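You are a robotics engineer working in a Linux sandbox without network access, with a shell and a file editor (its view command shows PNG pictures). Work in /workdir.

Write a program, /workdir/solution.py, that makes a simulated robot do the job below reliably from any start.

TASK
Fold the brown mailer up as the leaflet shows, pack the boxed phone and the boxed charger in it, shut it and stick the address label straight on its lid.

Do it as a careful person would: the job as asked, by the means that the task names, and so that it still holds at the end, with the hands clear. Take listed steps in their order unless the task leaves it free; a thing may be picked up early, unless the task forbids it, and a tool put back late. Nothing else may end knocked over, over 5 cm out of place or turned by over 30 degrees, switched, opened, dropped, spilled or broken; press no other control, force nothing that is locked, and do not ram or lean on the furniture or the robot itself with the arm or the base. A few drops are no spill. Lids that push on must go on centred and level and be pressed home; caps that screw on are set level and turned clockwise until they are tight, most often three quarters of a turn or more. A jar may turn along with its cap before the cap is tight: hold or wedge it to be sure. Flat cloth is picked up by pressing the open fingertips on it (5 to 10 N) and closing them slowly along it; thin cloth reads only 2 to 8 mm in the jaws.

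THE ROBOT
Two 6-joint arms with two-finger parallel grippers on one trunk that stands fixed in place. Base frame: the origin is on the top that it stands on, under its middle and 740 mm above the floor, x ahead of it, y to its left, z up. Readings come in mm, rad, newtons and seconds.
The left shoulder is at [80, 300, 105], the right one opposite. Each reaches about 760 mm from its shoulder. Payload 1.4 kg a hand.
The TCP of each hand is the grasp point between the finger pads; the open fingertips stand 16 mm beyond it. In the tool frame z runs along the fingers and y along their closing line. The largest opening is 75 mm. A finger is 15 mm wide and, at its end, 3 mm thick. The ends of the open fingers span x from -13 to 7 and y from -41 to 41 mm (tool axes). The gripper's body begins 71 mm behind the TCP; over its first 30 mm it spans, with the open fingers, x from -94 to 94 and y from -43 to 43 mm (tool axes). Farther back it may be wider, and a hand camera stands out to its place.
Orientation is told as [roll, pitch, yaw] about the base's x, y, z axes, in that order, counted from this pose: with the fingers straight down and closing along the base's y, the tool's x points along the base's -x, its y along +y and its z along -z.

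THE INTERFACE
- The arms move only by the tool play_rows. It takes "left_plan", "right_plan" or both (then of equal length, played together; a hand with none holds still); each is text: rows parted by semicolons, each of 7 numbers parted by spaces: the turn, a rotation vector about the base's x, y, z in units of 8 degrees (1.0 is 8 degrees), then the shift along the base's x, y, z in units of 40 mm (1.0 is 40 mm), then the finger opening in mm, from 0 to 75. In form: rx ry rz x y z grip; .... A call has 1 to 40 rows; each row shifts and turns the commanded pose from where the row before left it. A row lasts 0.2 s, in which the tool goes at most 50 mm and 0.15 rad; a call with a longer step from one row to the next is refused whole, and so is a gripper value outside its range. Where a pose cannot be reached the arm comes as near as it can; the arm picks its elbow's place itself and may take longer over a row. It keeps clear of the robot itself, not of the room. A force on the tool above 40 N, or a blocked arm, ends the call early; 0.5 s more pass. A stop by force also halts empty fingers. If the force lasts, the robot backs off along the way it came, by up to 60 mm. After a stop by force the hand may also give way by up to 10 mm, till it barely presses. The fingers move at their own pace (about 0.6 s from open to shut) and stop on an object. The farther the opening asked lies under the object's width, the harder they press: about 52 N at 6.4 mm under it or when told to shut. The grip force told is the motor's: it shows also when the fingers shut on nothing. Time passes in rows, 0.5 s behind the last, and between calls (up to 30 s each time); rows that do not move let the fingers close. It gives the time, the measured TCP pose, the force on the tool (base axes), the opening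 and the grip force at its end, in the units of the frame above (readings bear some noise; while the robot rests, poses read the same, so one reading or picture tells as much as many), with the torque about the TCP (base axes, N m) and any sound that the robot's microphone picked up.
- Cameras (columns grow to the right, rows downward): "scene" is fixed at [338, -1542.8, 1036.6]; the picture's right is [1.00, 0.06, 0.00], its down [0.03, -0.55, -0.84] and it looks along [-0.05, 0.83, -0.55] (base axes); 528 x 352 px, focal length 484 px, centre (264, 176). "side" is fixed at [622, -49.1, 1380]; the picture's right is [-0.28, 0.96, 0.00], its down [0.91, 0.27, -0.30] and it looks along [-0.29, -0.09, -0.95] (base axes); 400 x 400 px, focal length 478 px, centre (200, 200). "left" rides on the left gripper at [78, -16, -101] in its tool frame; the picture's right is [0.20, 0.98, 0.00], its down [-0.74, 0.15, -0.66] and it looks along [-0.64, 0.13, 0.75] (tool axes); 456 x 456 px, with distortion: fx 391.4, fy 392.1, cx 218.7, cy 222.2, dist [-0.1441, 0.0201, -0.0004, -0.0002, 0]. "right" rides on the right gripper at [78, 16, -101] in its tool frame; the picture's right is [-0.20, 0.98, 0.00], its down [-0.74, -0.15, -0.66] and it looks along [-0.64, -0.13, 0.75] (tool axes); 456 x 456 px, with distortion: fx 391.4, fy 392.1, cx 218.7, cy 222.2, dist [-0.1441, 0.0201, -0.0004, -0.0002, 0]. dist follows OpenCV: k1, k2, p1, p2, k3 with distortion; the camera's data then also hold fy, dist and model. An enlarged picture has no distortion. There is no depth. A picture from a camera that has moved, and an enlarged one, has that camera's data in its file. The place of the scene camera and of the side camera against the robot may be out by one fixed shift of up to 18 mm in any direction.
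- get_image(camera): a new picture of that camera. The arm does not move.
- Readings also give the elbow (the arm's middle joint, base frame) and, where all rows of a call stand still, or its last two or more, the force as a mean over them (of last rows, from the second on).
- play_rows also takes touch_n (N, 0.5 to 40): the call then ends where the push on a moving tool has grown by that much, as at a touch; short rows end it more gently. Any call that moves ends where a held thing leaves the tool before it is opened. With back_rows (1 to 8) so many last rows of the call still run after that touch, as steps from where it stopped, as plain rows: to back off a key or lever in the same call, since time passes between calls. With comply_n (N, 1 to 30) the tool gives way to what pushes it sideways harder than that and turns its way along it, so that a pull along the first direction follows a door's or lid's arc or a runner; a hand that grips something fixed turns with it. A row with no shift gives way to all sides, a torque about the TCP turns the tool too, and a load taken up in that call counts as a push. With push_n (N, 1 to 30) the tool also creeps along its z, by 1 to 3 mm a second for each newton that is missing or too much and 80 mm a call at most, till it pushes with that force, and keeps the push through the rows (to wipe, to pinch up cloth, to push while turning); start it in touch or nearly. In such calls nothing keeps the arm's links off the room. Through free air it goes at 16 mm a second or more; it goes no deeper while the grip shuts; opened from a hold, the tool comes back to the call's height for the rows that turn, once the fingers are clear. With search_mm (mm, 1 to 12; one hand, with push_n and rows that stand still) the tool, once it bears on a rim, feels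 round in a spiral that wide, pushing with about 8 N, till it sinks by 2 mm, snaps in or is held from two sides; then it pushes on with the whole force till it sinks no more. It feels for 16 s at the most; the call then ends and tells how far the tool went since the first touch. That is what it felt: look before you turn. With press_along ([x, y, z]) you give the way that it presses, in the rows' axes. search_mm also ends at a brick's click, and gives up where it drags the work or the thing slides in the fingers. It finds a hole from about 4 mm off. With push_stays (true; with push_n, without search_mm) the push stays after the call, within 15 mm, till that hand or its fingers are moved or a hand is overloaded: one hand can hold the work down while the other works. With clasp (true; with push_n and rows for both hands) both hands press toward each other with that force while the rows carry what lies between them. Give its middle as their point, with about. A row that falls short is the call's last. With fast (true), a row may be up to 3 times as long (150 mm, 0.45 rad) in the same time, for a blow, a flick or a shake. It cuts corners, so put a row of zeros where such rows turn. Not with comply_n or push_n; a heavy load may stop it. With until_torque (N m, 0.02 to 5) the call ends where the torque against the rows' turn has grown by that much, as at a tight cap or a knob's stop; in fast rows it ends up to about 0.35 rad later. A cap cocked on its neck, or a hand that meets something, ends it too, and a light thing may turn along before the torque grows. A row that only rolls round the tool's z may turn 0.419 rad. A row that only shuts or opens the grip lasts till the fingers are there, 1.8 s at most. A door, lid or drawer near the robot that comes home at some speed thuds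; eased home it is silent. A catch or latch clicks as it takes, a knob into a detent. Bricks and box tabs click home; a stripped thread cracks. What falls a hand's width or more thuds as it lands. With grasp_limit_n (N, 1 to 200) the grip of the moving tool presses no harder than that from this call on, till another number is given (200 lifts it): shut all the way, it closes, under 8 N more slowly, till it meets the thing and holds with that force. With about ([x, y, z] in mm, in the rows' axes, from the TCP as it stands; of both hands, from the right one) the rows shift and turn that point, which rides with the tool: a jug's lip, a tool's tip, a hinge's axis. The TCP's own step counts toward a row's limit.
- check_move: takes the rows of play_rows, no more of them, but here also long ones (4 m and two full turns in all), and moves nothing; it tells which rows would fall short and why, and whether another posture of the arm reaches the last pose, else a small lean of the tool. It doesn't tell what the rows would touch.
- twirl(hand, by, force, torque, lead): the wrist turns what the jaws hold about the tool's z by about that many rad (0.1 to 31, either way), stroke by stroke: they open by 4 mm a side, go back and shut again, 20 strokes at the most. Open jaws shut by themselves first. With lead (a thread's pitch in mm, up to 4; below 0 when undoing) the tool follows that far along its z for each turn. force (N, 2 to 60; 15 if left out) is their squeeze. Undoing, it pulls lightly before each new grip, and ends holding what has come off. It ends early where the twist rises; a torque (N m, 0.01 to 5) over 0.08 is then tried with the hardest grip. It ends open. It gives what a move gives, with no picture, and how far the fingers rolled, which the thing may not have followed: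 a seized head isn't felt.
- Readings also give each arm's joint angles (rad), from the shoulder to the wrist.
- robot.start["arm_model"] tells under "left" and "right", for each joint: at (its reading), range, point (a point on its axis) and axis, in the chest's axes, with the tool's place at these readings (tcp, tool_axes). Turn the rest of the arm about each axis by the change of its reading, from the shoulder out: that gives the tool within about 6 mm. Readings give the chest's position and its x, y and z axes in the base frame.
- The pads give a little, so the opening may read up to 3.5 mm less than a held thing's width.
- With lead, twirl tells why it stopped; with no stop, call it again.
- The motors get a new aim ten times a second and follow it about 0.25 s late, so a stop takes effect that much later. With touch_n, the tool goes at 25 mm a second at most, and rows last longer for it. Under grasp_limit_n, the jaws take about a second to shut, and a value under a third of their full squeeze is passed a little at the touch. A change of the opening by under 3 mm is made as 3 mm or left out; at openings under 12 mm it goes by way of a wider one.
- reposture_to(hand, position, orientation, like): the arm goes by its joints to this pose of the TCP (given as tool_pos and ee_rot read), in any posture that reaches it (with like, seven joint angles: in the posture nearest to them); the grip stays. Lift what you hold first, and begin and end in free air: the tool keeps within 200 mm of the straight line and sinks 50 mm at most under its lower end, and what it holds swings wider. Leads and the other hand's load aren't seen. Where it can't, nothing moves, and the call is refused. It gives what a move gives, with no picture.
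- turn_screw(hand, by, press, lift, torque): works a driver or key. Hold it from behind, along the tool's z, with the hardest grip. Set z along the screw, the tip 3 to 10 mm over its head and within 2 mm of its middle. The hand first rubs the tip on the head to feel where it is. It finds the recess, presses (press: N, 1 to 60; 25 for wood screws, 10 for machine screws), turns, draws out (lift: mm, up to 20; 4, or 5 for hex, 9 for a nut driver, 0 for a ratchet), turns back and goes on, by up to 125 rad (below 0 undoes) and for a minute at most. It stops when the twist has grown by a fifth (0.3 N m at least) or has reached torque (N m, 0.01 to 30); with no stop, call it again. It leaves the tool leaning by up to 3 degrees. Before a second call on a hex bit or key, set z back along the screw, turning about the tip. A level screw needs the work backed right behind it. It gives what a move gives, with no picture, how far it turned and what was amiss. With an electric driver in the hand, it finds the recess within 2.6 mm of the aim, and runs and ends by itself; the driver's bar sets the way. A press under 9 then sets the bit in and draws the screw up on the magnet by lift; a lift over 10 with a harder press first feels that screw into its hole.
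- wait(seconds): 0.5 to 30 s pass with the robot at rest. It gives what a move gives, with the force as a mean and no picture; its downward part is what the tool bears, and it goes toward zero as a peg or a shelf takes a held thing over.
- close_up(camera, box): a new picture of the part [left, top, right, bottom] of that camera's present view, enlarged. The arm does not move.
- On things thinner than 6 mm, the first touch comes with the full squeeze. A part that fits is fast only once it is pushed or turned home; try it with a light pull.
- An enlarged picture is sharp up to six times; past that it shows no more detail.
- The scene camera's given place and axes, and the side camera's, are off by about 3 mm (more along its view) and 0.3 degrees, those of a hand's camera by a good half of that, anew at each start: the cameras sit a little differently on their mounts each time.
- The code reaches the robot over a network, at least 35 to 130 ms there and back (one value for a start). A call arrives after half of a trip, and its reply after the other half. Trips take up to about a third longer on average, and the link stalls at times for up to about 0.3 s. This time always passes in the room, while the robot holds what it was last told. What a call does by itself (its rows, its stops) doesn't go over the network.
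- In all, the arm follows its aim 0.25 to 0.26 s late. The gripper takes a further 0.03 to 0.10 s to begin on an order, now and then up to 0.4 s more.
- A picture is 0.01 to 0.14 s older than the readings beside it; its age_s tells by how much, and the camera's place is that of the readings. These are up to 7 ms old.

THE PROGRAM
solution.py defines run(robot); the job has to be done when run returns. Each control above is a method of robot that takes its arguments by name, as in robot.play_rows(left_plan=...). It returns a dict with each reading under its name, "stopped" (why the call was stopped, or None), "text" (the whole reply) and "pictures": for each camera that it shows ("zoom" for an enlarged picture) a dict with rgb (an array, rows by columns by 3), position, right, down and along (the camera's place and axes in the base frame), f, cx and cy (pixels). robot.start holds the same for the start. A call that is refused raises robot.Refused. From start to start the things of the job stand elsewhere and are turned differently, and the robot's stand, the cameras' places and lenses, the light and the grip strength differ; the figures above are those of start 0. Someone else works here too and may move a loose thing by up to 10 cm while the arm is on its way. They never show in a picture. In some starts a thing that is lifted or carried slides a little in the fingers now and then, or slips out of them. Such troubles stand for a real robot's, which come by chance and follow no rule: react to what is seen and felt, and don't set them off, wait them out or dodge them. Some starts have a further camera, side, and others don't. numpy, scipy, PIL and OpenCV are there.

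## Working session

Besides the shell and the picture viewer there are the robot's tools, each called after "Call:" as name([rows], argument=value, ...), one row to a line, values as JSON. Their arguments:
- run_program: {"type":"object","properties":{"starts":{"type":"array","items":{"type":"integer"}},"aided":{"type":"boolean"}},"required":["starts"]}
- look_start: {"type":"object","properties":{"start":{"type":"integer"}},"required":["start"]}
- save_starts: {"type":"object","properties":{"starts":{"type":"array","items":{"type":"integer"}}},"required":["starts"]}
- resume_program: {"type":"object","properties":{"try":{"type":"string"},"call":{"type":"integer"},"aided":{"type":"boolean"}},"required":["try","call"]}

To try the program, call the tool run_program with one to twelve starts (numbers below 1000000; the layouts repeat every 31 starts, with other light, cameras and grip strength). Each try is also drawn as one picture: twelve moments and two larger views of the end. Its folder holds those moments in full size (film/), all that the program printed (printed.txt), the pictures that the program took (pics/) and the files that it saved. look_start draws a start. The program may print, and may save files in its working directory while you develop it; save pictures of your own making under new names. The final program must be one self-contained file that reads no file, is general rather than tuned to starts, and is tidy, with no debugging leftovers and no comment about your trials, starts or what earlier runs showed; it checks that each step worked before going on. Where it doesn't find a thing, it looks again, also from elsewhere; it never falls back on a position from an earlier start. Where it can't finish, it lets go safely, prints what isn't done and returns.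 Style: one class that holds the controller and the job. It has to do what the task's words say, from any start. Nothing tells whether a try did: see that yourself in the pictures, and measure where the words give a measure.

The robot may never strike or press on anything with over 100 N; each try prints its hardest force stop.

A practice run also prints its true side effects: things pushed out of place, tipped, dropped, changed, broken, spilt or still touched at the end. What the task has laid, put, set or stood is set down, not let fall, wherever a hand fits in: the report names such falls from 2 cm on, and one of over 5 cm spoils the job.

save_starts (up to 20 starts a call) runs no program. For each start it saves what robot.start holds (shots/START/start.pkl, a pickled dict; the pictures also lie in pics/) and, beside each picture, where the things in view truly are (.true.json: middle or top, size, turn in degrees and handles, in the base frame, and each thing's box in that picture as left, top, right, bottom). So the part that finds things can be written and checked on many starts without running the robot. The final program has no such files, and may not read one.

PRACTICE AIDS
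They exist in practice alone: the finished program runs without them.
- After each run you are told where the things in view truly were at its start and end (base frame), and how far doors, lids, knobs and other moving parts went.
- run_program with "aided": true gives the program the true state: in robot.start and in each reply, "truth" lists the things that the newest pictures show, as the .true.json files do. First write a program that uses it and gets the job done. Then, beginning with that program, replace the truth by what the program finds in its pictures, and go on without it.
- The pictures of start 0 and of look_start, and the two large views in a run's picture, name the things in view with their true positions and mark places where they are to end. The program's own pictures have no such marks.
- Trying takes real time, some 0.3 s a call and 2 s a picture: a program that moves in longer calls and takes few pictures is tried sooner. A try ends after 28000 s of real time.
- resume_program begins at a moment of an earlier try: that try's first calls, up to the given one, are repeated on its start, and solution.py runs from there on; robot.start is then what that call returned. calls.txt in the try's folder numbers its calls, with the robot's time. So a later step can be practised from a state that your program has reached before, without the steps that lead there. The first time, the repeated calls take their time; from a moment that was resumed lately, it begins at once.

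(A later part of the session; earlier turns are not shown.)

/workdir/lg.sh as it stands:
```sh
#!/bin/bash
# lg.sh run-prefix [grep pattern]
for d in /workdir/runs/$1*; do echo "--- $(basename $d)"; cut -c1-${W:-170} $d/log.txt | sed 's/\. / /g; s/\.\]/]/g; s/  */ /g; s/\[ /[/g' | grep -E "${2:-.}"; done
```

```bash
cd /workdir; cp old/final_a.py solution.py; W=500 ./lg.sh 122
```

```text
--- 122_start433
#206 580s do r cost 0.8/0.0 hold [10 -40 7] z [0 0 -1]
 #224 612s closed (46, 48, 22, 200, 3) r[17 102 55] lag[1 0 -3] F[2 -3 7] w22 front=89 i+=139 r+=-8 o+=90 lid=-34
 #226 616s moved r[17 100 53] lag[0 4 -10] F[6 5 24] w14 i+=129 r+=27 be+=90 lid=-37
 #230 621s closed (46, 35, 35, 25, 12) r[17 101 51] lag[1 0 -2] F[3 -4 1] w21 i+=124 r+=23 lid=-35
 #232 624s moved r[17 99 49] lag[1 4 -13] F[5 6 22] w22 i+=130 r+=14
 #236 628s closed (42, 40, 20, 25, 8) r[17 101 48] lag[1 0 -1] F[2 -4 2] w26 i+=124 r+=17
 #238 632s moved r[17 99 44] lag[0 4 -10] F[7 5 24] w17 r+=38
 #242 638s closed (50, 55, 25, 30, 6) r[17 104 57] lag[0 1 -1] F[3 -2 3] w23 i+=132 r+=-6 o+=88
 #244 643s moved r[17 100 55] lag[0 4 -11] F[7 8 23] w14 i+=127 r+=27 o+=90 lid=-36
 #248 647s closed (42, 24, 24, 20, 16) r[17 100 45] lag[1 2 -2] F[0 -0 3] w19 i+=123 r+=34
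 #250 650s moved r[17 98 39] lag[0 4 -13] F[9 3 25] w20 
EXC KeyboardInterrupt() exp:2202>roll:1653>follow:2166>follow:1512>crease_rim:2197
end #251 652s real 153 cpu 2
```

```bash
cd /workdir; ls src; cat src/[a-y]_*.py > /tmp/candidate.py; python3 -m py_compile /tmp/candidate.py && echo compiled; wc -l /tmp/candidate.py solution.py; cmp solution.py old/final_a.py && echo "solution == final_a"; diff solution.py /tmp/candidate.py
```

```text
a_head.py
b_arm.py
c_plan.py
d_see.py
e_find.py
e_look.py
f_place.py
g_fold.py
h_job.py
z_dev.py
compiled
  2035 /tmp/candidate.py
  2013 solution.py
  4048 total
solution == final_a
263a264,269
> def likeness(boxes, box, reach):
>     """From 1 to 0, how nearly each of some flat poses is a given one; a degree counts for about 3 mm."""
>     change = vec(*(boxes - box)[:, :2, 3].T, wrap(yaw_of(boxes) - yaw_of(box)) / 0.35)
>     return np.exp(-(norm(change) / reach) ** 2)
> 
> 
370c376
<         self.aim, self.sent, self.heard, self.crowded = {}, {}, '', 0
---
>         self.aim, self.sent, self.heard, self.crowded, self.alarms = {}, {}, '', 0, 0
581c587
<     def balls(self, hand, target, joints, opening, loaded=True):
---
>     def balls(self, hand, target, joints, opening, loaded=False):
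599,600c605,606
<     def balls_at(self, hand, target, opening=0.0):
<         return self.balls(hand, target, self.solve(hand, target)[0], opening)
---
>     def balls_at(self, hand, target, opening=0.0, loaded=False):
>         return self.balls(hand, target, self.solve(hand, target)[0], opening, loaded)
652c658,659
<             balls, inset = self.balls(hand, tools, joints, opening), np.maximum(5, (self.edge - tools[:, 0, 3]) / 4.5)
---
>             balls = self.balls(hand, tools, joints, opening, True)
>             inset = np.maximum(5, (self.edge - tools[:, 0, 3]) / 4.5)
771c778
<         shade = [hidden(eye, points - eye, self.balls(hand, poses, joints, self.grip[hand])).mean(-1)
---
>         shade = [hidden(eye, points - eye, self.balls(hand, poses, joints, self.grip[hand], True)).mean(-1)
1098c1105
<         self.last_seen = self.state()
---
>         self.last_seen, self.alarms = self.state(), 0
1237c1244
<         """Whether the mailer still lies where it was last seen."""
---
>         """Whether the mailer still lies where it was last seen; each alarm in a step makes the check milder."""
1241c1248,1250
<         return covered.max() - covered[0] < 1500
---
>         moved = covered.max() - covered[0] > 1500 * 3 ** self.alarms
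>         self.alarms += int(moved)
>         return not moved
1418c1427
<     def find_place(self, ways, later, limit):
---
>     def find_place(self, ways, later, failed, limit):
1424c1433
<         costs[nodes] += self.prospect(later, boxes[nodes], 9)
---
>         costs[nodes] += self.prospect(later, boxes[nodes], 9) + self.distrust(failed, boxes[nodes])
1433,1434c1442
<             unlike = norm(vec(*(boxes - boxes[node])[:, :2, 3].T / 40, wrap(yaw_of(boxes) - yaw_of(boxes[node])) / 14))
<             hopes += np.clip(cost - own[node], 0, 20) * np.exp(-unlike ** 2)
---
>             hopes += np.clip(cost - own[node], 0, 20) * likeness(boxes, boxes[node], 40)
1437a1446,1450
>     @staticmethod
>     def distrust(failed, boxes):
>         """What it costs that the mailer lies, at each pose, much as it did when a step failed once again."""
>         return sum(20 * likeness(boxes, box, 70) for box in failed[1:])
> 
1446c1459
<         balls = self.balls_at(hand, np.array([self.tool(hand), *poses]), 40).reshape(-1, 4)
---
>         balls = self.balls_at(hand, np.array([self.tool(hand), *poses]), 40, True).reshape(-1, 4)
1634c1647
<                   at(15, 105, 95, 0, opening=30)]
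---
>                   at(15, 105, 95, 0, opening=30, then=self.come_free)]
1678a1692,1697
>     def come_free(self, task):
>         """Let a side that hasn't clicked spring open from between the fingers, while the mailer is still held down."""
>         if 'click' not in self.heard:
>             self.move(task.hand, grip=70, rest=2)
>             self.rise(task.hand, 50)
> 
1909c1928
<                           tries=0, moves=0)
---
>                           tries=0, moves=0, failed=[])
1941c1960,1961
<         cost = task.cost + np.min([self.prospect(later, self.box[None], margin) for margin in (5, 9)])
---
>         cost = task.cost + np.min([self.prospect(later, self.box[None], margin)
>                                    + self.distrust(step.failed, self.box[None]) for margin in (5, 9)])
1943c1963
<             bring = self.find_place(ways, later, min(cost, 2 * HOPELESS))
---
>             bring = self.find_place(ways, later, step.failed, min(cost, 2 * HOPELESS))
1952c1972,1974
<             self.crowded = 0
---
>             self.crowded = self.alarms = 0
>         else:
>             step.failed.append(task.box)
```

```bash
cd /workdir; awk 'length>120' /tmp/candidate.py | head; grep -nE 'truth|pickle|open\(|imwrite|np\.save|np\.load|trial|earlier run|start [0-9]|TODO|debug' /tmp/candidate.py | head -20; grep -nE '^class |^def |^import |^from ' /tmp/candidate.py | head -80; python3 -m pyflakes /tmp/candidate.py 2>&1 | head
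```

```text
1173:            trials = np.clip(states + steps + loose * random.normal(0, 0.4, steps.shape), LEAST, MOST)
1174:            gains = score(trials) - scores
1175:            states[gains > 0], scores = trials[gains > 0], scores + np.maximum(gains, 0)
7:import re
8:from contextlib import suppress
9:from functools import partial
10:from itertools import groupby, product
11:from types import SimpleNamespace as Record
13:import cv2
14:import numpy as np
15:from scipy.optimize import least_squares
16:from scipy.sparse import csr_matrix
17:from scipy.sparse.csgraph import dijkstra
18:from scipy.spatial import cKDTree
19:from scipy.spatial.distance import cdist
20:from scipy.spatial.transform import Rotation
105:def vec(*values):
109:def norm(vector):
113:def unit(vector):
117:def sin(degrees):
121:def cos(degrees):
125:def wrap(degrees, period=360.0):
129:def bearing(vector):
133:def short_of(values, least):
137:def grid(*axes):
142:def rotation(vector):
148:def rotation_vector(matrix):
153:def pose(axes, place=(0, 0, 0)):
159:def shift(offset):
163:def raised(matrix, height):
167:def rotate(matrix, vector):
171:def turn(vector, centre):
177:def flat_pose(x, y, yaw):
181:def yaw_of(matrix):
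185:def inverse(matrix):
190:def apply(matrix, points):
196:def between(first, last, part):
202:def tool_axes(camera, lean=0.0, roll=0.0):
210:def tip_pose(axes, place, point=TIP):
215:def pitched_axes(side, lean, pitch):
220:def rolled_axes(lean, roll):
225:def axes_along(fingers, camera):
229:def wall_point(end, angle, radius, y, behind=0.0):
235:def lid_point(rise, short, above):
240:def flap_point(rise, curl, radius, above=CARD / 2, short=0.0):
245:def backed(matrix, distance):
249:def panel_poses(folds):
259:def unpack(state):
264:def likeness(boxes, box, reach):
270:def block(frame, low, high):
277:def gaps(balls, blocks):
285:def apart(balls, others):
293:def stop(place, axes, give=(0, 0, 0), folds=None, opening=0.0, point=TIP, firm=0.0, then=None):
303:def astride(first, second, axes, **more):
310:def brace(spot, play=(20, 40), axes=None, force=21, skip=(), start=0):
317:def way(stops, skip=(), hold=None, cost=0.0, result=None, hands=HANDS, fetch=None, until=None, loose=False):
327:def eye_of(picture):
331:def require(condition, failure):
336:def six_numbers(matrix):
340:def from_six(numbers):
344:def along_lines(corners, spacing):
352:def hidden(eye, rays, balls):
363:class MailerJob:
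2034:def run(robot):
python3.13: No module named pyflakes
```

```bash
cd /workdir; cp /tmp/candidate.py solution.py; python3 -m py_compile solution.py && python3 -c "import solution; print('import ok', solution.run)"; ls -t *.py dev/*.py tools/*.py 2>/dev/null | head -12; f=$(ls -t *dry*.py dev/*dry*.py tools/*dry*.py 2>/dev/null | head -1); echo "== $f"; [ -n "$f" ] && cat "$f"; nproc
```

```text
import ok <function run at 0x7f1423a7b420>
solution.py
dev/y6.py
dev/y7.py
tools/dry.py
dev/y5.py
tools/pk.py
dev/y4.py
tools/off.py
dev/b1.py
dev/w1.py
dev/l1.py
dev/l0.py
== tools/dry.py
# dry run of solution.py on a perfect, contact-free robot with a perfect job: python3 tools/dry.py START
import sys,os,pickle,json,numpy as np
k=int(sys.argv[1]); G={}; os.makedirs(f'/tmp/dry{k}',exist_ok=True); os.chdir(f'/tmp/dry{k}'); exec(open(os.environ.get('SOL','/workdir/solution.py')).read(),G)
from scipy.spatial.transform import Rotation as Rot
WALL={0:632,4:728,6:780,13:636,19:540,21:648,30:572,7:480}
class Robot:
    dry=1
    class Refused(Exception): pass
    def __init__(s):
        s.start=pickle.load(open(f'/workdir/shots/{k}/start.pkl','rb')); th={}
        for c in ['scene','side','left','right']:
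            for t in json.load(open(f'/workdir/shots/{k}/pics/000_{c}.true.json'))['things']: th[t['name']]=t
        s.j=G['MailerJob'](s); s.P={h:s.j.read_pose(h) for h in G['HANDS']}; s.r=dict(s.start,text=''); s.start['truth']=list(th.values())
    def upd(s):
        for h,P in s.P.items():
            q=s.j.solve(h,P)[0]; s.r[h+'_joint angles']=np.insert(q,2,0); s.r[h+'_tool_pos']=P[:3,3].copy(); s.r[h+'_ee_rot']=Rot.from_matrix(P[:3,:3]@G['TOOL_DOWN']).as_euler('xyz')
    def play_rows(s,left_plan=None,right_plan=None,**kw):
        s.r=dict(s.r)
        for h,p in(('left',left_plan),('right',right_plan)):
            for row in (p.split(';') if p else []):
                v=np.array(row.split(),float); assert np.linalg.norm(v[:3])*8<8.6 and np.linalg.norm(v[3:6])<1.25 and 0<=v[6]<=75,row
                s.P[h]=G['pose'](G['rotation'](v[:3]*8)@s.P[h][:3,:3],s.P[h][:3,3]+v[3:6]*40); s.r[h+'_gripper_width']=v[6]+5*(v[6] in(40,50))+9*(kw.get('grasp_limit_n')==10)
        s.r['time']+=0.5+0.2*len((left_plan or right_plan).split(';')); s.upd(); return s.r
    def check_move(s,**k): return dict(text='ok')
    def wait(s,seconds): s.r['time']+=seconds; return s.r
    def close_up(s,camera,box): return dict(s.r,pictures={'zoom':s.start['pictures'][camera]})
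    def get_image(s,camera): return dict(s.r,pictures={camera:s.start['pictures'][camera]})
D=G['Dev']; J=G['MailerJob']
def survey(s):
    try: J.survey(s)
    except RuntimeError as e: s.log('SURVEY',e)
    s.errors={k:v*0 for k,v in s.errors.items()}; s.anchor('left','right')
    m=s.truth['brown mailer']; s.box=G['flat_pose'](*m['centre'][:2],G['wrap'](m['yaw']-90,180)); s.sync(G['LOOKS'].keys()-{'stuck label'}); s.edge={6:365,15:365,13:398}.get(k,410); s.wall=WALL.get(k,436); s.truth={}; s.last_seen=s.state()
    s.robot.r.start['truth']=[]; s.robot.r.r.pop('truth',None)
    s.q=[]
    try: J.look(s); s.log('look',s.q,J.in_place(s)); s.folds['lid']=90; s.last_seen=s.state(); J.look(s)
    except RuntimeError as e: s.log('LOOK',e,s.q)
    s.log(s.match_thing('stuck label',[s.snap('side')],s.box))
    s.folds=dict.fromkeys(s.folds,0.); s.box=G['flat_pose'](*m['centre'][:2],G['wrap'](m['yaw']-90,180)); s.last_seen=s.state()
def look(s,touched=()): s.clear_view(s.mailer_points()[::6]); s.box,s.folds=G["unpack"](s.state()); s.last_seen=s.state()
def find(s,name,views,near=None):
    old=dict(s.things); r=J.find_thing(s,name,views,near)
    if near is not None: s.things=old; return True
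    return r
def stick(s,task): J.stick(s,task); s.label_place=G['flat_pose'](0,20,0)
def latch(s,side,task): s.heard='click'
D.survey=survey; D.look=look; D.find_thing=find; D.mark=lambda *a:None; D.in_place=lambda s:True; D.stick=stick; D.latch=latch
G['run'](Robot())
print(''.join(l for l in open('log.txt') if not l.startswith(('  T#','  E#','MARK','=='))))
2
```

```bash
cd /workdir; sed -n 1,6p solution.py; sed -n 1900,2035p solution.py
```

```text
"""Folds a roll-end mailer, packs a phone and a charger in it, shuts it and labels it.

Lengths are in mm and angles in degrees; joint angles alone are in radians. Poses are 4 x 4 matrices, and most
functions also take arrays of them. The mailer's frame has its origin under the middle of its floor, X toward the
front wall and Z up. A side of the mailer is named by the sign of its Y.
"""
        """Pinch the label where it overhangs the feeder, peel it off, and lay it on."""
        if not self.held:
            hand, grasp = task.hand, task.way.fetch.grasp
            frame = self.come_near('label', hand, shift(vec(25, np.copysign(25, grasp[1, 3]), 5)) @ grasp, 30)
            self.move(hand, frame @ grasp, step=6)
            self.strain(hand, frame @ grasp, 8, within=1)
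            self.move(hand, grip=0, rest=2)
            self.move(hand, *frame @ shift(PEEL) @ grasp, step=4)
            self.take_up('label', task, [(-20, 0, 70), (15, 0, 70)], 38)
        self.follow(task)

    def rub_ways(self):
        """Press the label down from end to end."""
        frame = flat_pose(0, LABEL_ASIDE, 0) if self.label_place is None else self.label_place
        for camera, lean in product(range(0, 360, 90), (0, 20)):
            opening = 0 if camera % 180 else 30
            stops = [stop(apply(frame, (x, 0, z)), tool_axes(camera, lean), (0, 10, 25), opening=opening)
                     for x in range(-36, 37, 18) for z in (76, 59, 76)]
            stops[-1].then = lambda task: self.finished.add('rubbing')
            yield way([stop(stops[0].place + (0, 0, 30), stops[0].axes, (10, 10, 25)), *stops], ['lid'],
                      cost=lean / 10 + camera % 180 / 45)

    # ---------------------------------------------------------------- the job

    def stages(self):
        """The steps in their order; those of one stage are best done with the mailer in one place."""
        def step(name, ways, done, run=self.follow, weight=5, thing=None):
            return Record(name=name, ways=lambda: list(ways()), done=done, run=run, weight=weight, thing=thing,
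                          tries=0, moves=0, failed=[])

        def fold(name, ways, hinge, least, weight=5, covered=lambda: False):
            new = step(name, ways, lambda: self.folds[hinge] > least - 3 * new.tries or covered(), weight=weight)
            return new

        yield [fold('raise the front wall', self.front_ways, 'front', 54)]
        yield [fold('raise the back wall', self.back_ways, 'back', 45),
               *[fold(f'crease the {WALLS[end]} wall', partial(self.crease_ways, end), WALLS[end], 83, 3 + 2 * end)
                 for end in (-1, 1)]]
        boxes, costs, _ = self.carries()
        for side in sorted(SIDES, key=lambda side: min(costs + self.outlook([*self.side_ways(side)], boxes, 9))):
            yield [*[fold(f'fold a {WALLS[end]} ear in', partial(self.ear_ways, end, side), (WALLS[end] + ' ear', side),
                          75, covered=lambda: self.folds['outer', side] > 25) for end in SIDES],
                   step('roll a side wall in', partial(self.side_ways, side), lambda: ('inner', side) in self.fast,
                        partial(self.roll, side), 9)]
        yield [fold('fold the flap', self.flap_ways, 'flap', 54),
               *[fold('fold a wing', partial(self.wing_ways, side), ('wing', side), 80) for side in SIDES]]
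        yield [*[step(f'pack the {name}', partial(self.pack_ways, name), partial(self.finished.issuperset, [name]),
                      partial(self.pack, name), 9, name) for name in ('phone', 'charger')],
               step('shut the lid', self.shut_ways, lambda: self.is_shut(self.folds), weight=12),
               step('stick the label on', self.label_ways, lambda: self.label_place is not None, self.label, 20,
                    'label'),
               step('press the label down', self.rub_ways, lambda: 'rubbing' in self.finished, weight=0)]

    def attempt(self, step, later):
        """Make one try at a step and look at the outcome, or else find what it needs or move the mailer for it."""
        if step.thing and step.thing not in self.things and not self.held:
            step.tries += 2
            return self.find_again(step.thing)
        ways = [self.held.way] if self.held else step.ways()
        task = self.best_task(ways, self.box, 5)
        cost = task.cost + np.min([self.prospect(later, self.box[None], margin)
                                   + self.distrust(step.failed, self.box[None]) for margin in (5, 9)])
        if cost > GOOD * (1 + step.moves) and step.moves < 6:
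            bring = self.find_place(ways, later, step.failed, min(cost, 2 * HOPELESS))
            if bring:
                step.moves += 1
                return bring()
        require(task.cost < HOPELESS, 'the arms find no way to do it')
        step.run(task)
        self.look(task.way.skip)
        step.tries += 1
        if step.done():
            self.crowded = self.alarms = 0
        else:
            step.failed.append(task.box)

    def back_off(self):
        """Draw back each hand that is at the mailer or at a thing."""
        self.anchor(*HANDS)
        for hand in HANDS:
            if gaps(self.balls_now(hand)[:4], self.surroundings()).min() < 20:
                self.withdraw(hand, 50)

    def do_stage(self, stage):
        """Work on the first step of a stage that isn't seen to be done, until there is none.

        After a setback, the work goes on only once the mailer has been seen again.
        """
        setbacks, unsure = [], False
        while todo := [step for step in stage if not step.done()] or stage[-1:] * unsure:
            require(todo[0].tries < 6, f'cannot {todo[0].name}: six tries failed')
            require(len(setbacks) < 8, f'cannot {todo[0].name}: {setbacks and setbacks[-1]}')
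            try:
                if unsure:
                    self.back_off()
                    self.look(HINGES)
                else:
                    self.attempt(todo[0], todo[1:])
                unsure = False
            except self.failures as failure:
                setbacks.append(failure)
                unsure = True

    def let_go(self):
        """Put a held thing back where it was taken from, and take both hands clear."""
        self.back_off()
        if self.held:
            hand, origin = self.held.hand, self.held.origin
            self.travel(hand, raised(origin, 60))
            self.move(hand, origin, step=6)
            self.held = None
            self.move(hand, grip=self.opening(hand) + 15)
            self.withdraw(hand, 60)

    def undone(self):
        straight = 'rubbing' in self.finished and abs(wrap(yaw_of(self.label_place), 180)) < 6
        parts = {'folding the mailer': all(('inner', side) in self.fast for side in SIDES),
                 'packing the phone': 'phone' in self.finished, 'packing the charger': 'charger' in self.finished,
                 'shutting the mailer': self.is_shut(self.folds), 'sticking the label on straight': straight}
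        return [part for part, done in parts.items() if not done]

    def work(self):
        try:
            self.survey()
            for stage in self.stages():
                self.do_stage(stage)
        except Exception as failure:
            print(f'Giving up: {failure}.')
            with suppress(*self.failures):
                self.let_go()
        if self.undone():
            print(f'Not done: {", ".join(self.undone())}.')


def run(robot):
    MailerJob(robot).work()
```

```bash
cd /workdir; cat solution.py src/z_dev.py > /tmp/final_dev.py; for k in 0 13; do (OMP_NUM_THREADS=1 OPENBLAS_NUM_THREADS=1 SOL=/tmp/final_dev.py timeout 480 python3 tools/dry.py $k > /tmp/final_dry_$k.txt 2>&1; echo "rc $?" >> /tmp/final_dry_$k.txt) & done; wait; for k in 0 13; do echo "=== $k"; grep -cE 'Giving up|Not done|Traceback' /tmp/final_dry_$k.txt; tail -n 8 /tmp/final_dry_$k.txt | cut -c1-200; done; cmp solution.py /tmp/candidate.py && echo "solution.py is the candidate"
```

```text
=== 0
0
#441 1122s do r cost 0.2/0.0 hold [-18.  28.  70.] z [ 0.2  0.1 -1. ]
  in hand #445 1127s ['side'] 0.11 [ 15.3 -11.4   3.7]
  in hand #447 1130s ['side', 'left'] 0.11 [ 15.3 -11.4   3.7]
  in hand #449 1132s ['side', 'left', 'left'] 0.11 [ 15.3 -11.4   3.7]
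#461 1155s do r cost 0.0/0.0
end #465 1177s real 112 cpu 111

rc 0
=== 13
0
#432 1079s do l cost 4.4/4.2 hold [18. 13. 70.] z [ 0.2  0.1 -1. ]
  in hand #436 1089s ['side'] 0.02 [  6. -15. -12.]
  in hand #438 1093s ['side', 'right'] 0.02 [  6. -15. -12.]
  in hand #440 1095s ['side', 'right', 'right'] 0.02 [  6. -15. -12.]
#453 1125s do l cost 0.0/0.0
end #457 1150s real 80 cpu 79

rc 0
solution.py is the candidate
```

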